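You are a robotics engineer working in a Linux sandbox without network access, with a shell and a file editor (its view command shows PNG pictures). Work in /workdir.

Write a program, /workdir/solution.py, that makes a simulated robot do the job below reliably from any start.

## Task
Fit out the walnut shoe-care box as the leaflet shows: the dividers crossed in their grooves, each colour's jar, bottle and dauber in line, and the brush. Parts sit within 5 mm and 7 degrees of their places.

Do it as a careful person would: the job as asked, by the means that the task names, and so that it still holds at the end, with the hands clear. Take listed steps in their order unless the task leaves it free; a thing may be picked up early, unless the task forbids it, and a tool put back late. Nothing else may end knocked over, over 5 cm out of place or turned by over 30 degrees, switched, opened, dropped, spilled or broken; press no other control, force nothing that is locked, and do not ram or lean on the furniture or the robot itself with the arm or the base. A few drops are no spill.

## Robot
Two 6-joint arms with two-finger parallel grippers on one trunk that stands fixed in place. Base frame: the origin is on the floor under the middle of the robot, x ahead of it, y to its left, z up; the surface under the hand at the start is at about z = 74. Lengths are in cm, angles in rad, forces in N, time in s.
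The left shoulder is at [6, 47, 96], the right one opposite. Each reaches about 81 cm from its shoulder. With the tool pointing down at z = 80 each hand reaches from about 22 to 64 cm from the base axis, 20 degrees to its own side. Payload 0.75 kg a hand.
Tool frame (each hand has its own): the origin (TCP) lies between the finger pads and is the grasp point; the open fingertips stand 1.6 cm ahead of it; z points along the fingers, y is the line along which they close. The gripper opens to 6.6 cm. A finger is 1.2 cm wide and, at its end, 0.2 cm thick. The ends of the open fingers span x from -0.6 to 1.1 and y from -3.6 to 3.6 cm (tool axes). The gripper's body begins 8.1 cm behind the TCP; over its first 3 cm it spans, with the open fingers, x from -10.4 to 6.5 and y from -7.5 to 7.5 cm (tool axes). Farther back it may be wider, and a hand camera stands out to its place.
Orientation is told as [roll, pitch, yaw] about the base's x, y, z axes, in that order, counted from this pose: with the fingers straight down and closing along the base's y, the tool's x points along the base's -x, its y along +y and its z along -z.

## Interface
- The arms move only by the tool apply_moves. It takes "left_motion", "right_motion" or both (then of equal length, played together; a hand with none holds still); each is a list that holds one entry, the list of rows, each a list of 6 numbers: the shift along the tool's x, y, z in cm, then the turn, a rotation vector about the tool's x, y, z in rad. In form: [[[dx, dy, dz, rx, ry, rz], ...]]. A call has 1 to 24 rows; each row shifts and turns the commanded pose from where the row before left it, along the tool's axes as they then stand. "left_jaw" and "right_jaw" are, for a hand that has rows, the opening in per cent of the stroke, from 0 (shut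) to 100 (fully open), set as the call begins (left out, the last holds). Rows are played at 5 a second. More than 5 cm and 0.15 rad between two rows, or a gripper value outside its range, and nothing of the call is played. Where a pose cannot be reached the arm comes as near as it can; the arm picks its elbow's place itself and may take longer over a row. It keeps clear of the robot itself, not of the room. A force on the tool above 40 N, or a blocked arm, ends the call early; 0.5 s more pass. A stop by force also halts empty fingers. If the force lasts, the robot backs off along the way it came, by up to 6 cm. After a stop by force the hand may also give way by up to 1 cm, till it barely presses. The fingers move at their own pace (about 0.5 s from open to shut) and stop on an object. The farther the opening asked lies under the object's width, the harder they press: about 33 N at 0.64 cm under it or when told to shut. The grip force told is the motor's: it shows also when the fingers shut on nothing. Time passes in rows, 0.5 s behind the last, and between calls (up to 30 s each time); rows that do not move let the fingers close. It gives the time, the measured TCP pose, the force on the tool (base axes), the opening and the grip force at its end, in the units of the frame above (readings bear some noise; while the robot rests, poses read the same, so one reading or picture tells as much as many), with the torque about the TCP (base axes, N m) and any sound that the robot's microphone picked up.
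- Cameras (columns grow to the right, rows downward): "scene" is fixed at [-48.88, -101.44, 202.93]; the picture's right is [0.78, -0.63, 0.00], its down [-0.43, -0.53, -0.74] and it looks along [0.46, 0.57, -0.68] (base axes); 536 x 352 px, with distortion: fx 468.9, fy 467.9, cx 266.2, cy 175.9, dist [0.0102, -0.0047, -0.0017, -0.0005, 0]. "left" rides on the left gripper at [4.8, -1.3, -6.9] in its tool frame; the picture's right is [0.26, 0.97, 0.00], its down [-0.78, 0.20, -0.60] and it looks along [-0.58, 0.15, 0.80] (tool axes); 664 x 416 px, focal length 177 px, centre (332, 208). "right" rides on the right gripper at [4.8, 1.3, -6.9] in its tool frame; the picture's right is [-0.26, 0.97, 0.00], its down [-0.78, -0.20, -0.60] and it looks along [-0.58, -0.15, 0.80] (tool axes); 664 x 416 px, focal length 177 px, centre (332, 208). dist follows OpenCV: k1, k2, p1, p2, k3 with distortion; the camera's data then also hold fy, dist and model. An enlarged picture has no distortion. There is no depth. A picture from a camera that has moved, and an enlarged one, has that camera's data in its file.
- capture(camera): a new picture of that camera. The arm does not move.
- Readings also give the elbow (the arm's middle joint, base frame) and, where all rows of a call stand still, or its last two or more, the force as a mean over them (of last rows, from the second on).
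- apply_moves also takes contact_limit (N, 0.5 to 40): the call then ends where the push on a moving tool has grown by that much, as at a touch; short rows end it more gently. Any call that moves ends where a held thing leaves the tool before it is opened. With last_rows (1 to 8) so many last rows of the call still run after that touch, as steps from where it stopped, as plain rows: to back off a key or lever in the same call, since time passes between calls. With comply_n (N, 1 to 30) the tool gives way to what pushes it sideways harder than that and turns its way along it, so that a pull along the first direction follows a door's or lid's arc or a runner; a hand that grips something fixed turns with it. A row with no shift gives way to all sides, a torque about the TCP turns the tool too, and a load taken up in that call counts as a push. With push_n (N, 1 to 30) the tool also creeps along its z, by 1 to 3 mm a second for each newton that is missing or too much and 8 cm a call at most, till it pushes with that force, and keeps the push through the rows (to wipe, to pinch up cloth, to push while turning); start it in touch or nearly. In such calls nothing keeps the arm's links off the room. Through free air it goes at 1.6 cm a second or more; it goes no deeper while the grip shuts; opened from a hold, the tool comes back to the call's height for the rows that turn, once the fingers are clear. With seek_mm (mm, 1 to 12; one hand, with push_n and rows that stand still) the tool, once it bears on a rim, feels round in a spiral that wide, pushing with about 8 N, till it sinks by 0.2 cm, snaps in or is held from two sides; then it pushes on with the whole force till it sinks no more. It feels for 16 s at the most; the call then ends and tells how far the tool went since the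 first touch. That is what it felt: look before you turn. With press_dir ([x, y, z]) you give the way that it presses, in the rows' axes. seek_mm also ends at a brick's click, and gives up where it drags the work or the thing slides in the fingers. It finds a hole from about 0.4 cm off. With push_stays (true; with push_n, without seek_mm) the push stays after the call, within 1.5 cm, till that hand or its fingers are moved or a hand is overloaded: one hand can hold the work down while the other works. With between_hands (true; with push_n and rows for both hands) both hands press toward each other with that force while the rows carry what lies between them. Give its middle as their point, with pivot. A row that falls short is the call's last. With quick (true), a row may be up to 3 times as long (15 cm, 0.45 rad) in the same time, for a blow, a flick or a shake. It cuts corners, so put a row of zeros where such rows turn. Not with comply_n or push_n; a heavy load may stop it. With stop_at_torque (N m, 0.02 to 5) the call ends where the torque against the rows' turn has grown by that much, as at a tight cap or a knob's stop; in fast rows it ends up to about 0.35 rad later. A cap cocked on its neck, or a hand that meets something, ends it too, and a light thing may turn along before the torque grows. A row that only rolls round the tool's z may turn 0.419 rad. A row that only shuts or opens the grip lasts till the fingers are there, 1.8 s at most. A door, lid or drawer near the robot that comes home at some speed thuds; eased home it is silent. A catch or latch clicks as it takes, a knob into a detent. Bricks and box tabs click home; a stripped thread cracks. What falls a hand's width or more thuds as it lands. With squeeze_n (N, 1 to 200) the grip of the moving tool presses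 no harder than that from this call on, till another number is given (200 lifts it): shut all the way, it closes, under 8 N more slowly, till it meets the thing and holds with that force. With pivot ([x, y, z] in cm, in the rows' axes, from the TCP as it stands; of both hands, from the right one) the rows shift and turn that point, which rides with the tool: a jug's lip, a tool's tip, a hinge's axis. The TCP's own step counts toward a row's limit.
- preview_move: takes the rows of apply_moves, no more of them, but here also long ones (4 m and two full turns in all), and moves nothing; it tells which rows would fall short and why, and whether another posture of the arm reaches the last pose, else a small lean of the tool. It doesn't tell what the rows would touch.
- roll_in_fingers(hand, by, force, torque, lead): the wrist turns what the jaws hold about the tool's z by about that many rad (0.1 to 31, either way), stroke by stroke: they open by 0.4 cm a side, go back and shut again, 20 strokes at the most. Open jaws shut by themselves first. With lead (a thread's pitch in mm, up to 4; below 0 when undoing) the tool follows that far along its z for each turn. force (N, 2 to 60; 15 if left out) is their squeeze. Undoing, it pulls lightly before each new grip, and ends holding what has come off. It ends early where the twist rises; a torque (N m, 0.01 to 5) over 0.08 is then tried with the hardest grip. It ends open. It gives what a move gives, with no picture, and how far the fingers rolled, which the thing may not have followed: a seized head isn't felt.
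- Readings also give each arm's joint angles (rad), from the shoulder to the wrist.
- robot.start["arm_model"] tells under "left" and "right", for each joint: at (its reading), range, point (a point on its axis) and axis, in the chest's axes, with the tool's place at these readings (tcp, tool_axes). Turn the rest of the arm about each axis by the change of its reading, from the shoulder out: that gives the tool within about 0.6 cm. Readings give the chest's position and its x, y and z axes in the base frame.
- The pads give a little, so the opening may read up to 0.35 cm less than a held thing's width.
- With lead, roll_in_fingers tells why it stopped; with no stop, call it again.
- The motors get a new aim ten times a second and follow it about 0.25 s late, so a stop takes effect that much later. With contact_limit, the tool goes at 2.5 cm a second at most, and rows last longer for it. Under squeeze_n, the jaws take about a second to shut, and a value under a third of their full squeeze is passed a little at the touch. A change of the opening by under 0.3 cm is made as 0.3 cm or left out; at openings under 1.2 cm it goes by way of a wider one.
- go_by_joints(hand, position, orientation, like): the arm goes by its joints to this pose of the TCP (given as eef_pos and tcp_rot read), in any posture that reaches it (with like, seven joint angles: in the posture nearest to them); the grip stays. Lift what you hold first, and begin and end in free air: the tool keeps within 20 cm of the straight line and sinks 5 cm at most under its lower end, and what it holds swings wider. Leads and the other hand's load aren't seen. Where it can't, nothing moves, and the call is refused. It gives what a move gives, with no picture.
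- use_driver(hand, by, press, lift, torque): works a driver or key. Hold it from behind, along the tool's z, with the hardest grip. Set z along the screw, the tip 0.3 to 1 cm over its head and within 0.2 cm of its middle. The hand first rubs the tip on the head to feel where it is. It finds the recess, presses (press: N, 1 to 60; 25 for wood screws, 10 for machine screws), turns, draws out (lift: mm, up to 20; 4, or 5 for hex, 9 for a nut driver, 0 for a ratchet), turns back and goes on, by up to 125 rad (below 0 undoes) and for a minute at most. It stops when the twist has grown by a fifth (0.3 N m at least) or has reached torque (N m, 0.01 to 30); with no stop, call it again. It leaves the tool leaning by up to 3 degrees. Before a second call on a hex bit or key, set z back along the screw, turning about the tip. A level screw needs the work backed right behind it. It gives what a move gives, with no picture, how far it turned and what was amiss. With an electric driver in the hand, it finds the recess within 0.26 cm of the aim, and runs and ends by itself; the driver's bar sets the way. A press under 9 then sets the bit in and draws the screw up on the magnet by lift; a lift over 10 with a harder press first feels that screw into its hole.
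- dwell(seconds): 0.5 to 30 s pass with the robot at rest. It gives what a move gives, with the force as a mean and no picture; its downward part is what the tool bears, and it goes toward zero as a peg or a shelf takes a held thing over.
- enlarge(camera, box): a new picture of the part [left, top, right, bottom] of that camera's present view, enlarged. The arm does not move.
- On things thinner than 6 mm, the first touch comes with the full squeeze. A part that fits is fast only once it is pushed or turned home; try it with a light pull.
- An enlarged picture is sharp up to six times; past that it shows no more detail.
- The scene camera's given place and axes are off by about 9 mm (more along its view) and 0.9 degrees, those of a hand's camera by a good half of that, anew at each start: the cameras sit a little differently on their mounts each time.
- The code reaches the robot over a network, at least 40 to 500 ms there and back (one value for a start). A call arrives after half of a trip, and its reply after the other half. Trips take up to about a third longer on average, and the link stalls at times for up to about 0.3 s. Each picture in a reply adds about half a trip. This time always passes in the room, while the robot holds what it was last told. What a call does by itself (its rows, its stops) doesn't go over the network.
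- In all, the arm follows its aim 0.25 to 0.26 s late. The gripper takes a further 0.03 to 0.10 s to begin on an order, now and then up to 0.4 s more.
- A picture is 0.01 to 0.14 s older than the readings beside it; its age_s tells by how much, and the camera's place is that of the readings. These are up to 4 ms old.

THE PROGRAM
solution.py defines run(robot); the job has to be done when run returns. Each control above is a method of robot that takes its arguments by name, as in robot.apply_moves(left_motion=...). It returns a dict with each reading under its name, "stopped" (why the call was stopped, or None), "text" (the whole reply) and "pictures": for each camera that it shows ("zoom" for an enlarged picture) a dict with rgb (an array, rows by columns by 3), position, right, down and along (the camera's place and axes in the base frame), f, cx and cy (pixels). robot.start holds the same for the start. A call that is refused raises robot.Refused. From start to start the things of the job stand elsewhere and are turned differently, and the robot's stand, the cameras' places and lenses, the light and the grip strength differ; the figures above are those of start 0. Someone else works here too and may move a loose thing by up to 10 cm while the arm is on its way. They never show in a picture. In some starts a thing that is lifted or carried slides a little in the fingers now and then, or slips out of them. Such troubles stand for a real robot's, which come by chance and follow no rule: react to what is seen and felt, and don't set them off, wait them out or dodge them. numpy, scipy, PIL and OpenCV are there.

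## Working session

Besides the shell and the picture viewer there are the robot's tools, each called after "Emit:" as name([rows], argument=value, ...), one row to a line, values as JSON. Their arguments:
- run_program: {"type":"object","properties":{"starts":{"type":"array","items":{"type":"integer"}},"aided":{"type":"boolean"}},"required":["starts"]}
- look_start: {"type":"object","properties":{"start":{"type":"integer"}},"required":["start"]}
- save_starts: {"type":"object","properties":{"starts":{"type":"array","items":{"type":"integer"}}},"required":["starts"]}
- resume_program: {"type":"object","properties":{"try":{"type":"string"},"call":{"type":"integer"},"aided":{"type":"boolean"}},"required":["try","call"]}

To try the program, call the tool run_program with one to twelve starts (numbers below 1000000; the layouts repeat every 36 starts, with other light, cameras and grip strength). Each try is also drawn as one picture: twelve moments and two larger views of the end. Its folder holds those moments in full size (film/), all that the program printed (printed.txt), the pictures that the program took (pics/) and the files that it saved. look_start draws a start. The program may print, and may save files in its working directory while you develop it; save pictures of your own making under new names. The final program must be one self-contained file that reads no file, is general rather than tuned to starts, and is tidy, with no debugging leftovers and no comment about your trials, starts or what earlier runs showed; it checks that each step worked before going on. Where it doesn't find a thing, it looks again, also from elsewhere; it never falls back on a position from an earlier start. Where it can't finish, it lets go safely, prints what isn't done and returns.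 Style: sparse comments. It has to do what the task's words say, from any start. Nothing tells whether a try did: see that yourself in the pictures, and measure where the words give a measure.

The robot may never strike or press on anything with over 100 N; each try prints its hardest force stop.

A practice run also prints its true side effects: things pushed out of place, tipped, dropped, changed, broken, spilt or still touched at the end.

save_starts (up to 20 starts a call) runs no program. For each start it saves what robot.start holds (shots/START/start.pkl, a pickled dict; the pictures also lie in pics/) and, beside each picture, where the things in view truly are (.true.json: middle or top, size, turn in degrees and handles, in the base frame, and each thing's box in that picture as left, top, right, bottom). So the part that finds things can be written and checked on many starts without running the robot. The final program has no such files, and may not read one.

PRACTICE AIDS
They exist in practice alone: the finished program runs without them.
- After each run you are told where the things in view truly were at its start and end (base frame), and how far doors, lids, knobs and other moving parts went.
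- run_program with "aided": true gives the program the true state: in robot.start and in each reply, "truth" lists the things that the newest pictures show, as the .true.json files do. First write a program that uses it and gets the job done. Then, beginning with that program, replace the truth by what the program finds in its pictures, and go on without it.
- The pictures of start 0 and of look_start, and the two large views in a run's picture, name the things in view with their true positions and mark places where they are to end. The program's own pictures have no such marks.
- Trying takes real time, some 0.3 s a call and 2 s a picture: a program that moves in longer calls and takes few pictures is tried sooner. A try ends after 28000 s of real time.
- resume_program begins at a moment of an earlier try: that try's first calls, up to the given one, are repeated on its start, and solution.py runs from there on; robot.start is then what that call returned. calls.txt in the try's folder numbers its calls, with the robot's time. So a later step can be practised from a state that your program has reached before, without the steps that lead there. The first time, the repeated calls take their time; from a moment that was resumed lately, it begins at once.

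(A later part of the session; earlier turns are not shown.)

```bash
cd /workdir && cat src/d_arm.py src/e_world.py
```

```text
# ---------------------------------------------------------------- arms

JOINTS = [0, 1, 3, 4, 5, 6]
LINK_TO_TOOL = np.array([[0.0, 0, 1], [0, 1, 0], [-1, 0, 0]])
STRAIGHTEST = 0.25
OPEN = 6.6


def spin(axis, angle):
    R = np.zeros(np.shape(angle) + (3, 3))
    i, j = (axis + 1) % 3, (axis + 2) % 3
    R[..., axis, axis] = 1
    R[..., i, i] = R[..., j, j] = np.cos(angle)
    R[..., j, i] = np.sin(angle)
    R[..., i, j] = -np.sin(angle)
    return R


class Linkage:
    """Closed-form kinematics in the angles waist, shoulder, elbow bend, forearm roll, wrist pitch, roll."""

    def __init__(self, model, chest):
        points = carry(chest, np.array(model["point"])[JOINTS])
        tool = chest @ pose(model["tcp"], Rotation.from_matrix(np.array(model["tool_axes"]).T).as_matrix())
        self.shoulder = points[1]
        self.upper, self.fore = np.linalg.norm(points[2] - points[1]), np.linalg.norm(points[4] - points[2])
        self.hand = np.linalg.norm(tool[:3, 3] - points[4])
        c, _ = self.solve(tool)
        fore = spin(2, c[0]) @ spin(1, c[1] + c[2])
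        axes = [UP, fore[:, 1], fore[:, 1], fore[:, 0], (fore @ spin(0, c[3]))[:, 1], tool[:3, 2]]
        self.sign = np.sign((np.array(model["axis"])[JOINTS] @ chest[:3, :3].T * axes).sum(1))
        self.zero = c - self.sign * np.array(model["at"])[JOINTS]
        self.low, self.high = np.sort(np.array(model["range"])[JOINTS].T * self.sign + self.zero, axis=0)

    def forward(self, c):
        c = np.asarray(c, float)
        upper = spin(2, c[..., 0]) @ spin(1, c[..., 1])
        fore = upper @ spin(1, c[..., 2])
        hand = fore @ spin(0, c[..., 3]) @ spin(1, c[..., 4]) @ spin(0, c[..., 5])
        T = np.zeros(c.shape[:-1] + (4, 4))
        T[..., :3, :3], T[..., 3, 3] = hand @ LINK_TO_TOOL, 1
        T[..., :3, 3] = self.shoulder + self.upper * upper[..., 0] + self.fore * fore[..., 0] + self.hand * hand[..., 0]
        return T

    def solve(self, T):
        """The angles for a pose, and by how much the arm falls short of it."""
        w = T[..., :3, 3] - self.hand * T[..., :3, 2] - self.shoulder
        radius, reach = np.hypot(w[..., 0], w[..., 1]), np.linalg.norm(w, axis=-1)
        a, b = self.upper, self.fore
        bend = np.arccos(np.clip((reach ** 2 - a * a - b * b) / (2 * a * b), -1, math.cos(STRAIGHTEST)))
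        short = np.maximum(reach - np.sqrt(a * a + b * b + 2 * a * b * np.cos(bend)), 0)
        waist = np.arctan2(w[..., 1], w[..., 0])
        lift = -np.arctan2(w[..., 2], radius) - np.arctan2(b * np.sin(bend), a + b * np.cos(bend))
        M = np.swapaxes(spin(2, waist) @ spin(1, lift + bend), -1, -2) @ T[..., :3, :3] @ LINK_TO_TOOL.T
        return np.stack([waist, lift, bend, np.arctan2(M[..., 1, 0], -M[..., 2, 0]),
                         np.arccos(np.clip(M[..., 0, 0], -1, 1)), np.arctan2(M[..., 0, 1], M[..., 0, 2])], -1), short


def picture_pose(picture):
    axes = np.array([picture["right"], picture["down"], picture["along"]]).T
    return pose(picture["position"], Rotation.from_matrix(axes).as_matrix())


class Mishap(Exception):
    """A step didn't work as planned."""


class Stopped(Mishap):
    """A move ended early."""


class BoxMoved(Mishap):
    """A picture doesn't show the box where it should."""


class Arm:
    """One arm: its calibration, and moves that allow for the friction in its joints."""

    def __init__(self, robot, hand):
        self.robot, self.hand = robot, hand
        start = robot.start
        self.links = Linkage(start["arm_model"][hand], pose(start["chest position"], np.array(start["chest axes"]).T))
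        self.side = np.sign(self.links.shoulder[1])
        self.error = np.zeros(12)  # joint offsets, the fingers' shift, the camera's turn
        self.band = np.array([1.4, 23, 5, 1.5, 4, 2]) / 1000  # half of what each joint's friction swallows
        self.lessons = 0
        self.cast = np.ones(3)
        self.level = 150.0
        self.jaw, self.held, self.grips = OPEN, None, None
        self.note(start)
        self.command = self.links.forward(self.now + self.lead(self.now, np.zeros(6)))
        self.mount = self.given_mount = inv(self.reading) @ picture_pose(start["pictures"][hand])

    def note(self, reply):
        self.reply = reply
        R = Rotation.from_euler("xyz", reply[self.hand + "_tcp_rot"]).as_matrix() @ DOWN_TOOL
        self.reading = pose(reply[self.hand + "_eef_pos"], R)
        self.opening = reply[self.hand + "_opening"]

    def capture(self):
        """A picture, with the angles and the opening. The arm creeps on after a move, so its pose is read anew."""
        picture = self.robot.capture(camera=self.hand)["pictures"][self.hand]
        self.reading = picture_pose(picture) @ inv(self.given_mount)
        return picture, self.now, self.opening

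    def true_pose(self, c, error=None):
        error = self.error if error is None else error
        return self.links.forward(c + error[:6]) @ pose(error[6:9])

    def camera(self, c, error=None):
        error = self.error if error is None else error
        return self.true_pose(c, error) @ about((PAD, 0, TIP), error[9:]) @ self.mount

    def angles(self, T):
        c, short = self.links.solve(T @ pose(-self.error[6:9]))
        return c - self.error[:6], short

    @property
    def now(self):
        return self.links.solve(self.reading)[0]

    @property
    def tool(self):
        return self.true_pose(self.now)

    @property
    def load(self):
        """The pose of the held part."""
        return self.tool @ inv(self.held[1])

    @property
    def balls(self):
        """The gripper and what it holds, in the tool's frame."""
        balls = gripper_balls(self.side, max(self.opening, self.jaw))
        if self.held:
            part, grasp = self.held
            balls = np.vstack([balls, np.c_[carry(inv(grasp), part.kind.balls[:, :3]), part.kind.balls[:, 3]]])
        return balls

    def strain(self, T):
        """How awkward poses are for this arm; infinite where it can't take them."""
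        c, short = self.angles(T)
        margin = np.minimum(c - self.links.low, self.links.high - c).min(-1)
        bend, pitch = c[..., 2], c[..., 4]
        fair = (short < 1e-6) & (margin > 0.01) & (bend > STRAIGHTEST + 0.02) & (pitch > 0.17) & (np.abs(c[..., 3]) < 2.1)
        cost = 8 * np.maximum(0.95 - bend, 0) ** 2 + 6 * np.maximum(0.7 - pitch, 0) ** 2 + np.maximum(bend - 2, 0) ** 2
        cost += 0.3 * c[..., 3] ** 2 + 0.04 * c[..., 5] ** 2
        cost += 150 * np.maximum(0.055 - margin, 0) + 50 * np.maximum(0.38 - bend, 0) + 50 * np.maximum(0.32 - pitch, 0)
        return np.where(fair, cost, np.inf)

    def lead(self, c, way):
        """How far the command has to run ahead. The shoulder's friction in lifting grows with the arm's reach."""
        reach = self.links.upper * math.cos(c[1]) + self.links.fore * math.cos(c[1] + c[2])
        lead = way * self.band
        lead[1] = (way[1] - 1) * self.band[1] * max(0.3, (reach - 12) / 42)
        return lead

    def learn(self, miss, way):
        """The commanded pose can't be read: what a free move missed by corrects its estimate, and that of the friction."""
        miss = np.clip(miss, -0.02, 0.02) * (way != 0)
        gain = np.maximum((0.3, 0.5, 0.35, 0.2, 0.2, 0.2), 0.6 / (1 + 0.3 * self.lessons))
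        rate = np.full(6, 0.05)
        gain[1], rate[1] = (gain[1], 0) if way[1] > 0 else (0.08, 0.2)
        self.command = self.links.forward(self.links.solve(self.command)[0] - gain * miss)
        self.band = np.clip(self.band + rate * way * miss, 0, (0.005, 0.04, 0.012, 0.006, 0.008, 0.006))
        self.lessons += 1

    def play(self, poses, **options):
        """Sends commanded poses, one a row."""
        for first in range(0, len(poses), 24):
            rows, before = [], self.command
            for T in poses[first:first + 24]:
                step = inv(before) @ T
                rows.append(np.r_[step[:3, 3], turn_of(step[:3, :3])].tolist())
                before = T
            orders = {self.hand + "_motion": [rows], self.hand + "_jaw": float(np.clip(self.jaw / OPEN * 100, 0, 100))}
            self.note(self.robot.apply_moves(**orders, **options))
            self.command = before
            if self.reply["stopped"]:
                self.command, self.lessons = self.reading, 0
                raise Stopped(self.reply["stopped"])
            if self.held and self.opening < self.grips.width - 0.45:
                raise Stopped("the part has left the fingers")

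    def drive(self, commands):
        """Sends commanded angles, one set a row, with rows between where a step is too long."""
        poses, before = [], self.command
        for T in self.links.forward(commands):
            d = gap(before, T)
            parts = math.ceil(max(np.linalg.norm(d[:3]) / 4.8, np.linalg.norm(d[3:]) / 0.145, 1e-9))
            poses += [between(before, T, (k + 1) / parts) for k in range(parts)]
            before = T
        self.play(poses)

    def track(self, rows):
        """Moves through angles, one set a row, and gives the way that each joint turned last."""
        commands, anchor, way = [], rows[0], np.zeros(6)
        for c in rows[1:]:
            turned = np.abs(c - anchor) > 0.001
            way, anchor = np.where(turned, np.sign(c - anchor), way), np.where(turned, c, anchor)
            commands.append(c + self.lead(c, way))
        self.drive(commands + commands[-1:])
        return way

    def follow(self, path, pace=4.0, free=True):
        path = np.vstack([self.now, path])
        steps = np.diff(path, axis=0)
        lengths = np.maximum(np.linalg.norm(np.diff(self.links.forward(path)[:, :3, 3], axis=0), axis=1),
                             np.maximum(28 * np.linalg.norm(steps, axis=1), 1e-6))
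        along, marks = np.r_[0, np.cumsum(lengths)], [0.0]
        while marks[-1] < along[-1]:
            marks.append(marks[-1] + min(pace, 0.3 * pace + 0.7 * marks[-1], 0.15 * pace + 0.45 * (along[-1] - marks[-1])))
        way = self.track(np.array([np.interp(marks, along, joint) for joint in path.T]).T)
        if free:
            self.learn(path[-1] - self.now, way)

    def nimble(self, c, point):
        """Angles that shift a point of the tool by 1 cm in x and in y, or turn it about the vertical, by waist and wrist alone."""
        here = self.true_pose(c) @ pose(point)
        slopes = np.array([gap(here, self.true_pose(c + 1e-4 * e) @ pose(point)) for e in np.eye(6)]).T / 1e-4
        weights = np.array([1, 1, 0.1, 1, 1, 8])[:, None]
        light = slopes * weights * (1, 0, 0, 1, 1, 1)
        return (np.linalg.solve(light.T @ light + 0.3 * np.eye(6), light.T) * weights.T)[:, [0, 1, 5]]

    def glide(self, T, pace=2.0, free=True):
        """Moves the tool along a straight line to a true pose."""
        here = self.tool
        count = 1 + int(np.linalg.norm(T[:3, 3] - here[:3, 3]) / 1.5)
        self.follow(self.angles(np.array([between(here, T, (k + 1) / count) for k in range(count)]))[0], pace, free)

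    def settle(self, T, point, across=0.1, tries=3):
        """Trims the level place of a point of the tool, and its heading, without turning the heavy joints back."""
        for _ in range(tries):
            d = gap(self.tool @ pose(point), T @ pose(point))
            if math.hypot(d[0], d[1]) < across and abs(d[5]) < 0.008:
                return
            self.follow([self.now + self.nimble(self.now, point) @ d[[0, 1, 5]]])

    def height(self, T, point):
        return (carry(self.tool, point) - carry(T, point))[2]

    def descend(self, T, point, across=0.1):
        """Comes down to a pose in two steps, so that the friction is known for the last."""
        for _ in range(2):
            for rest in (0.45, 0.05, 0.0):
                if self.height(T, point) > rest + 0.15:
                    self.glide(shifted(T, rest * UP), 1.0)
            self.settle(T, point, across)
            if self.height(T, point) > -0.25:
                return
            self.glide(shifted(T, 1.0 * UP), 1.0)
        self.glide(T, 1.0)

    def grip(self, width):
        self.jaw = width
        self.play([self.command] * 2)


# ---------------------------------------------------------------- what is where

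CONTACT = np.array([PAD, 0, 0.9])
HALF_TURN = planar(0, 0, 0, np.pi)


def ring(radius, z, n=6):
    return [(radius * math.cos(a), radius * math.sin(a), z) for a in np.arange(n) * 2 * np.pi / n]


def grid(*axes):
    return list(itertools.product(*axes))


def block(*size):
    s = Shape()
    s.blocks = [((-size[0] / 2, -size[1] / 2, 0), (size[0] / 2, size[1] / 2, size[2]))]
    return s


class Rest:
    """A way to lie, with its middle over the origin, and by how much its tilt is unsure."""

    def __init__(self, kind, roll, pitch, height):
        R = turn([0, pitch, 0]) @ turn([roll, 0, 0])
        upright = roll == pitch == 0
        lowest = ((kind.balls[:, :3] - kind.middle) @ R[2] - kind.balls[:, 3]).min()
        self.T = pose((0, 0, height - lowest), R) @ pose(-kind.middle)
        self.probes = kind.probes if upright else kind.bulk
        self.boxed = height >= FLOOR
        self.tilt = 0.15 if (roll + abs(pitch)) % (np.pi / 2) or height == RIM else 0.0 if upright else 0.04
        self.yaws = [0] if upright and kind.round else np.arange(0, np.pi * (2 - upright), (0.8 if upright else 1.4) / kind.size.max())


class Grips:
    """Grasps that close on one width, as tool poses in the part's frame, and how awkward each is.

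    A way is x and z of the spot, the tool's cant about x, its lean, and how far its tips pass the spot."""

    def __init__(self, shape, width, ways, steepest=np.pi):
        ways = np.array(ways)
        poses = np.array([pose((x, 0, z), turn([cant, 0, 0])) @ tool_pose((0, 0, 0), 0, lean) @ pose((-PAD, 0, past - TIP))
                          for x, z, cant, lean, past in ways])
        balls = np.vstack([gripper_balls(side, width) for side in (1, -1)])
        clear = (shape.distance(carry(poses, balls[:, :3])) - 1.25 * balls[:, 3])[:, balls[:, 3] > 0.4].min(1) > -0.2
        x, _, cant, lean, _ = ways[clear].T
        skew = np.abs(np.sin(2 * cant))
        self.width, self.poses, self.slant = width, poses[clear], 0.25 + skew.max() / 2
        self.awkward = 0.04 * x * x + 0.5 * (lean < -0.1) + 3 * (lean > steepest) + 3 * (skew > 0.1) + 2 * skew


class Kind:
    """A sort of part. Probes are (material, weight, points): inside it, or with a weight below 0 beside it.

    The probes fit a part that stands, the bulk fits it any way up. The grips seat it; the spare ones only pass it on."""

    def __init__(self, name, shape, probes, bulk, size, grips, spare, base=0.0, rack=None, sure=1.3):
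        self.name, self.shape, self.probes, self.bulk, self.size = name, shape, probes, bulk, np.array(size)
        self.grips, self.spare, self.rack, self.sure = Grips(shape, *grips), Grips(shape, *spare), rack, sure
        self.round, self.flat = size[0] == size[1], size[1] < 1
        self.middle = np.array([0, 0, size[2] / 2])
        r = size[1] / 2
        self.balls = np.array([(x, 0, z, r) for x in np.linspace(r - size[0] / 2, size[0] / 2 - r, 1 if self.round else 9)
                               for z in np.linspace(r, size[2] - r, 4 if self.round else 2)])
        self.turns = np.array([planar(0, 0, 0, a) for a in np.arange(0, 2 * np.pi, np.pi / (12 if self.round else 1))])
        tilts = grid([0], (0, 0.5, 1.0, np.pi / 2)) if self.round else grid((0, 0.75, np.pi / 2), (0, -3 / size[0], 3 / size[0]))
        self.rests = [Rest(self, 0, 0, base)] + [Rest(self, roll, pitch, height) for roll, pitch in tilts for height in (0, FLOOR, RIM)]


LEANS = np.radians(np.r_[-64:-40:4, -40:40:8, 40:65:4])
SIDELONG = np.radians([-120, -105, -90, -75, -60, 60, 75, 90, 105, 120])
ACROSS = grid((-np.pi / 2, np.pi / 2), np.radians(np.arange(-40, 41, 10)))
BOX, GRIPPER = box_shape(), gripper_shape()
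BOX_PROBES = [("felt", 0.3, grid((-3.5, -1, 1.5), (-5, 0, 5, 10), [1]) + grid((-4, 0, 4), [-11.9], [1])),
              ("walnut", 0.7, grid((-7.1, 5.2, 7.1), np.arange(-8, 15, 3.1), [4]) + grid((-5, -1, 3), (-14.6, -9, 14.6), [4])),
              ("walnut", -0.3, grid((-9.5, 9.5), (-10, 0, 10), [4.5]) + grid((-4, 4), (-17, 17), [4.5]))]


def divider(long):
    half = 11.65 if long else 5.85
    xs = [x for x in np.arange(0.7 - half, half - 0.5, (half - 0.7) / (7 if long else 4)) if not long or abs((x + 2.9) % 5.8 - 2.9) > 0.6]
    ends = (-half - 1, half + 1)
    probes = [("pine top", 1, grid(xs, [0], [3.4])), ("pine top", -0.8, grid(xs, (-0.9, 0.9), [3.4])), ("pine top", -0.2, grid(ends, [0], [3.4]))]
    bulk = [("pine", 1, grid(xs, [0], (0.7, 2.7))), ("pine", -0.6, grid(xs, [0], (-0.9, 4.3))), ("pine", -0.3, grid(ends, [0], (0.7, 2.7)))]
    grips = 0.6, grid((-8.7, -2.9, 2.9, 8.7) if long else (-2.9, 2.9), [2.75], [0], LEANS, [0.7])
    spare = 3.4, [(x, 1.7, cant, lean, 0.2 - abs(math.tan(lean)) / 2) for x in (-3.5, 3.5) for cant, lean in ACROSS]
    return Kind("long divider" if long else "short divider", divider_shape(long), probes, bulk, (2 * half, 0.6, 3.4), grips, spare,
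                0.8, block(1.3 * half, 2.0, 2.0), 1.2)


def jar(c):
    probes = [(c + " top", 0.7, ring(1.5, 5.3) + ring(0.6, 5.3, 3)), (c + " top", -0.7, ring(3, 5.3)), (c, 0.3, ring(1.2, 3.8))]
    bulk = [(c, 0.8, ring(1.3, 3.8) + ring(1.3, 4.8)), (c, 0.2, ring(1.3, 0.5)), (c, -0.7, ring(3.3, 4.6) + ring(1, 6.7))]
    grips, spare = (4.1, grid([0], [4.75], [0], LEANS, [0.7])), (4.6, grid([0], [1.3], [0], SIDELONG, [0.7]))
    return Kind(c + " jar", jar_shape(c), probes, bulk, (4.6, 4.6, 5.3), grips, spare)


def bottle(c):
    probes = [("white top", 0.6, ring(0.7, 8.4)), ("white top", -0.6, ring(1.9, 8.4)), (c, 0.6, ring(1.8, 4.8)), (c, -0.3, ring(3.8, 4))]
    bulk = [("white", 0.4, ring(0.5, 7.7)), ("white", -0.3, ring(2.1, 7.7)), (c, 0.7, ring(1.2, 5.0) + ring(1.2, 0.5, 3)), (c, -0.4, ring(3.5, 5))]
    grips, spare = (2.3, grid([0], [7.45], [0], LEANS, [0.7])), (4.5, grid([0], [3.0], [0], SIDELONG, [0.7]))
    return Kind(c + " bottle", bottle_shape(c), probes, bulk, (4.5, 4.5, 8.4), grips, spare, sure=1.25)


def dauber(c):
    probes = [(c, 0.7, ring(0.6, 9.6)), (c, 0.4, grid([0], [0], (4.4, 5.2, 6, 6.8))), (c, -1, ring(1.7, 5.2) + ring(2, 9.6))]
    bulk = [(c, 0.5, ring(0.5, 9.3)), (c, 0.6, grid([0], [0], np.arange(1, 8))), (c, -1, ring(1.6, 2) + ring(1.6, 5) + ring(2.1, 9.3))]
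    grips, spare = (2.1, grid([0], [9.3], [0], LEANS, [0.7]), 0.66), (1.1, grid([0], (2.2, 5.4), [0], SIDELONG, [0.5]))
    return Kind(c + " dauber", dauber_shape(c), probes, bulk, (2.2, 2.2, 10.4), grips, spare, 0.6, block(4.2, 4.2, 3.0), 1.0)


def brush():
    xs = np.linspace(-5.2, 5.2, 6)
    beside = grid((-4, 0, 4), (-2.9, 2.9), [4.8]) + grid((-7.4, 7.4), (-0.8, 0.8), [4.8])
    probes = [("beech top", 1, grid(xs, (-1, 1), [4.8])), ("beech top", -0.8, beside)]
    bulk = [("beech", 0.7, grid(xs, (-1, 1), [4.1])), ("black", 0.3, grid(xs, [0], [1.4])), ("beech", -0.6, beside + grid(xs, [0], [6.2]))]
    spots = -2.5, 0, 2.5
    grips = 4.0, grid(spots, [4.25], [0], LEANS, [0.7]) + grid(spots, [3.95], (-0.55, -0.35, 0.35, 0.55), LEANS, [0.7])
    spare = 5.0, [(x, 2.5, cant, lean, 0.7) for x in (-3, 3) for cant, lean in ACROSS]
    return Kind("brush", brush_shape(), probes, bulk, (12.8, 4.0, 5.0), grips, spare)


LONG, SHORT, BRUSH = divider(True), divider(False), brush()
JARS, BOTTLES, DAUBERS = ([make(c) for c in COLOURS] for make in (jar, bottle, dauber))


class Shot(View):
    """A hand camera's picture; its pose follows the arm's calibration."""

    def __init__(self, arm, picture, angles, opening):
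        covers = [finger_hull(side, opening) for side in (1, -1)]
        super().__init__(picture, arm.mount, 1, covers)
        colour = table_colour(self.rgb / np.float32(arm.cast), self.free, 0.07)
        if colour is not None:
            arm.level = 0.3 * arm.level + 0.7 * colour.mean()
        self.rgb *= np.float32(TABLE_COLOUR.mean() / (arm.level * arm.cast))
        self.arm, self.angles = arm, angles
        self.refresh()

    def refresh(self):
        self.camera, self.tool = self.arm.camera(self.angles), self.arm.true_pose(self.angles)


def learn_camera(arm, takes):
    """Finds the camera's colour cast, and its place beside the fingers, from (picture, angles, opening)."""
    mount = arm.mount
    views = [View(p, mount, 1, [finger_hull(side, opening) for side in (1, -1)]) for p, _, opening in takes]
    colours = [c for c in (table_colour(v.rgb, v.free, 0.3) for v in views) if c is not None] or [TABLE_COLOUR]
    arm.cast = np.median([c / c.mean() for c in colours], 0) * TABLE_COLOUR.mean() / TABLE_COLOUR
    arm.level = np.median([c.mean() for c in colours])
    gain = TABLE_COLOUR.mean() / (arm.level * arm.cast)
    sights = [(View(p, mount, gain), finger_shape(side, opening), np.eye(4)) for p, _, opening in takes[:5] for side in (1, -1)]
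    found = max((fit(sights, loose((0, 0, 0), (0.4, 0.4, 0.8), 0, mount[:3, :3])) for _ in range(2)), key=lambda f: f.score)
    arm.mount = inv(found.motion) @ mount if found.score > 0.4 else mount


class Calibration:
    """A Kalman filter over both arms' errors and the box's place, fed by every picture of the box."""

    ARM = [0.02, 0.012, 0.012, 0.04, 0.03, 0.04, 0.08, 0.08, 0.1, 0.009, 0.009, 0.009]
    JITTER = np.array([0.5, 0.6, 0.8, 2.0, 2.0, 1.5]) / 1000

    def __init__(self, arms):
        self.arms = arms
        self.place = np.zeros(3)
        self.covariance = np.diag(np.r_[self.ARM, self.ARM, 1, 1, 1] ** 2)

    @property
    def box(self):
        return planar(self.place[0], self.place[1], TABLE, self.place[2])

    def put_box(self, T, shift=1.2, yaw=0.06):
        self.place = np.array([T[0, 3], T[1, 3], heading(T[:3, 0])])
        self.covariance[24:] = self.covariance[:, 24:] = 0
        self.unsettle(shift, yaw)

    def unsettle(self, shift, yaw):
        self.covariance[24:, 24:] += np.diag([shift, shift, yaw]) ** 2

    def expect(self, shot):
        """How the box seems to move in a shot with each unknown, and with the joints' play."""
        shot.refresh()
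        centre, first = shot.tool[:3, 3], 12 * self.arms.index(shot.arm)
        slopes = np.zeros((6, 27))
        for k in range(12):
            D = shot.camera @ inv(shot.arm.camera(shot.angles, shot.arm.error + 1e-4 * np.eye(12)[k]))
            slopes[:, first + k] = np.r_[carry(D, centre) - centre, turn_of(D[:3, :3])] / 1e-4
        slopes[0, 24] = slopes[1, 25] = 1
        slopes[:, 26] = np.r_[np.cross(UP, centre - self.box[:3, 3]), UP]
        play = slopes[:, first:first + 6] * self.JITTER
        return centre, slopes, play @ play.T + np.diag([0.03] * 3 + [0.0015] * 3) ** 2

    def freedom(self, shot):
        centre, slopes, noise = self.expect(shot)
        return Freedom(centre, np.linalg.cholesky(slopes @ self.covariance @ slopes.T + 4 * noise))

    def update(self, shot, freedom, found):
        centre, slopes, noise = self.expect(shot)
        seen = np.r_[carry(found.motion, centre) - centre, turn_of(found.motion[:3, :3])]
        evidence = np.linalg.inv(found.information - 0.999 * np.eye(6))
        S = slopes @ self.covariance @ slopes.T + noise + 6 * freedom.basis @ evidence @ freedom.basis.T
        S = S * max(1, seen @ np.linalg.solve(S, seen) / 16)
        gain = self.covariance @ slopes.T @ np.linalg.inv(S)
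        change = gain @ seen
        self.covariance = self.covariance - gain @ S @ gain.T
        for k, arm in enumerate(self.arms):
            arm.error = arm.error + change[12 * k:12 * k + 12]
        self.place = self.place + change[24:]
        shot.refresh()


class Chart:
    """Several views, laid over level planes, in which parts are sought by their probes."""

    def __init__(self, views, low=(18, -62), high=(86, 62), cell=0.3):
        self.views, self.cell = views, cell
        xs, ys = (np.arange(a, b, cell) for a, b in zip(low, high))
        self.floor = np.stack(np.meshgrid(xs, ys, [TABLE], indexing="ij"), -1)[:, :, 0].astype(np.float32)
        self.steep, self.maps = [], {}
        for view in views:
            v, u = np.indices(view.free.shape, np.float32)
            ray = np.stack([(u - view.centre[0]) / view.f, (v - view.centre[1]) / view.f, np.ones_like(u)], -1)
            self.steep.append(np.uint8(view.free * np.maximum(unit(ray) @ -view.camera[2, :3], 0) ** 3))

    def lay(self, view, image, z):
        """A view's image, laid over the level z."""
        plane = np.array([(0, self.cell, 0), (self.cell, 0, 0), self.floor[0, 0] + z * UP - view.eye]).T
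        lens = np.array([(view.f, 0, view.centre[0]), (0, view.f, view.centre[1]), (0, 0, 1)])
        flags = cv2.INTER_LINEAR | cv2.WARP_INVERSE_MAP
        return cv2.warpPerspective(image, lens @ view.camera[:3, :3].T @ plane, self.floor.shape[1::-1], flags=flags) / np.float32(255)

    def layers(self, material, z):
        """From each view, the material's likeness over the level z, and the weight that it has there."""
        for view, steep in zip(self.views, self.steep):
            over = view.eye[2] - TABLE - z
            if over > 2:
                yield self.lay(view, view.likeness(material), z), self.lay(view, steep, z) * np.float32(900 / over ** 2)

    def map(self, material, z):
        z = round(z * 2.5) / 2.5
        if (material, z) not in self.maps:
            total, weights = np.zeros(self.floor.shape[:2], np.float32), 0.03
            for likeness, weight in self.layers(material, z):
                total, weights = total + likeness * weight, weights + weight
            self.maps[material, z] = total / weights
        return self.maps[material, z]

    def peaks(self, probes, rest, yaws, count, allowed=True):
        """The likeliest poses of a thing that rests as given, turned by any of the yaws."""
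        best, which = np.full(self.floor.shape[:2], -9, np.float32), np.zeros(self.floor.shape[:2])
        rows, cols = best.shape
        for yaw in yaws:
            score = np.zeros_like(best)
            for material, weight, points in probes:
                for x, y, z in carry(planar(0, 0, 0, yaw) @ rest, points):
                    i, j = round(x / self.cell), round(y / self.cell)
                    if z > 0 and abs(i) < rows and abs(j) < cols:
                        part = self.map(material, z)[max(i, 0):rows + min(i, 0), max(j, 0):cols + min(j, 0)]
                        score[max(-i, 0):rows + min(-i, 0), max(-j, 0):cols + min(-j, 0)] += np.float32(weight / len(points)) * part
            which[score > best] = yaw
            best = np.maximum(best, score)
        best = np.where(allowed, best, np.float32(-9))
        cv2.rectangle(best, (0, 0), (cols - 1, rows - 1), -9, int(6 / self.cell))
        found = []
        for _ in range(count):
            i, j = np.unravel_index(best.argmax(), best.shape)
            found.append((float(best[i, j]), planar(*self.floor[i, j], which[i, j]) @ rest))
            cv2.circle(best, (int(j), int(i)), int(2 / self.cell), -9, -1)
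        return found


class Ground:
    """The bare table, and how high the unknown things on it can be: no view passes through them."""

    def __init__(self, chart, box):
        self.floor, self.cell, self.front = chart.floor, chart.cell, None
        self.bare = cv2.distanceTransform((chart.map("table", 0) > 0.6).astype(np.uint8), cv2.DIST_L2, 3) * self.cell
        self.relief, solid = np.zeros(self.bare.shape, np.float32), self.floor[..., 0] > box[0, 3] - 18
        for z in np.arange(0, 13, 1.6):
            solid &= sum((weight > 0.1) * likeness ** 2 for likeness, weight in chart.layers("table", z)) < 0.7
            self.relief[solid] = z + 1.6
        self.relief = cv2.morphologyEx(self.relief, cv2.MORPH_OPEN, np.ones((9, 9)))
        leaflet = (self.floor[..., 0] - box[0, 3] - 19) / 0.55
        self.relief = np.clip(np.maximum(self.relief, leaflet), 0, 28).astype(np.float32)

    def explain(self, things):
        self.front = min(T[0, 3] for _, T in things)
        for shape, T in things:
            X = carry(inv(T), self.floor)
            self.relief[(np.abs(X - shape.centre)[..., :2] < shape.extent[:2] + 2.5).all(-1)] = 0
        self.relief = cv2.dilate(self.relief, np.ones((7, 7)))

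    def cells(self, X):
        return tuple(np.clip(np.rint((X[:, :2] - self.floor[0, 0, :2]) / self.cell), 0, np.array(self.bare.shape) - 1).astype(int).T)

    def bears(self, poses, balls):
        """Tells for each pose whether bare table lies under the balls, no nearer to its edge than the parts stood."""
        X = carry(poses, balls[:, :3])
        bare = self.bare[self.cells(X.reshape(-1, 3))].reshape(len(poses), -1)
        return ((bare > 0.7 * balls[:, 3]) & (X[..., 0] > self.front - 1)).all(1)

    def height(self, X):
        return self.relief[self.cells(X)]
```

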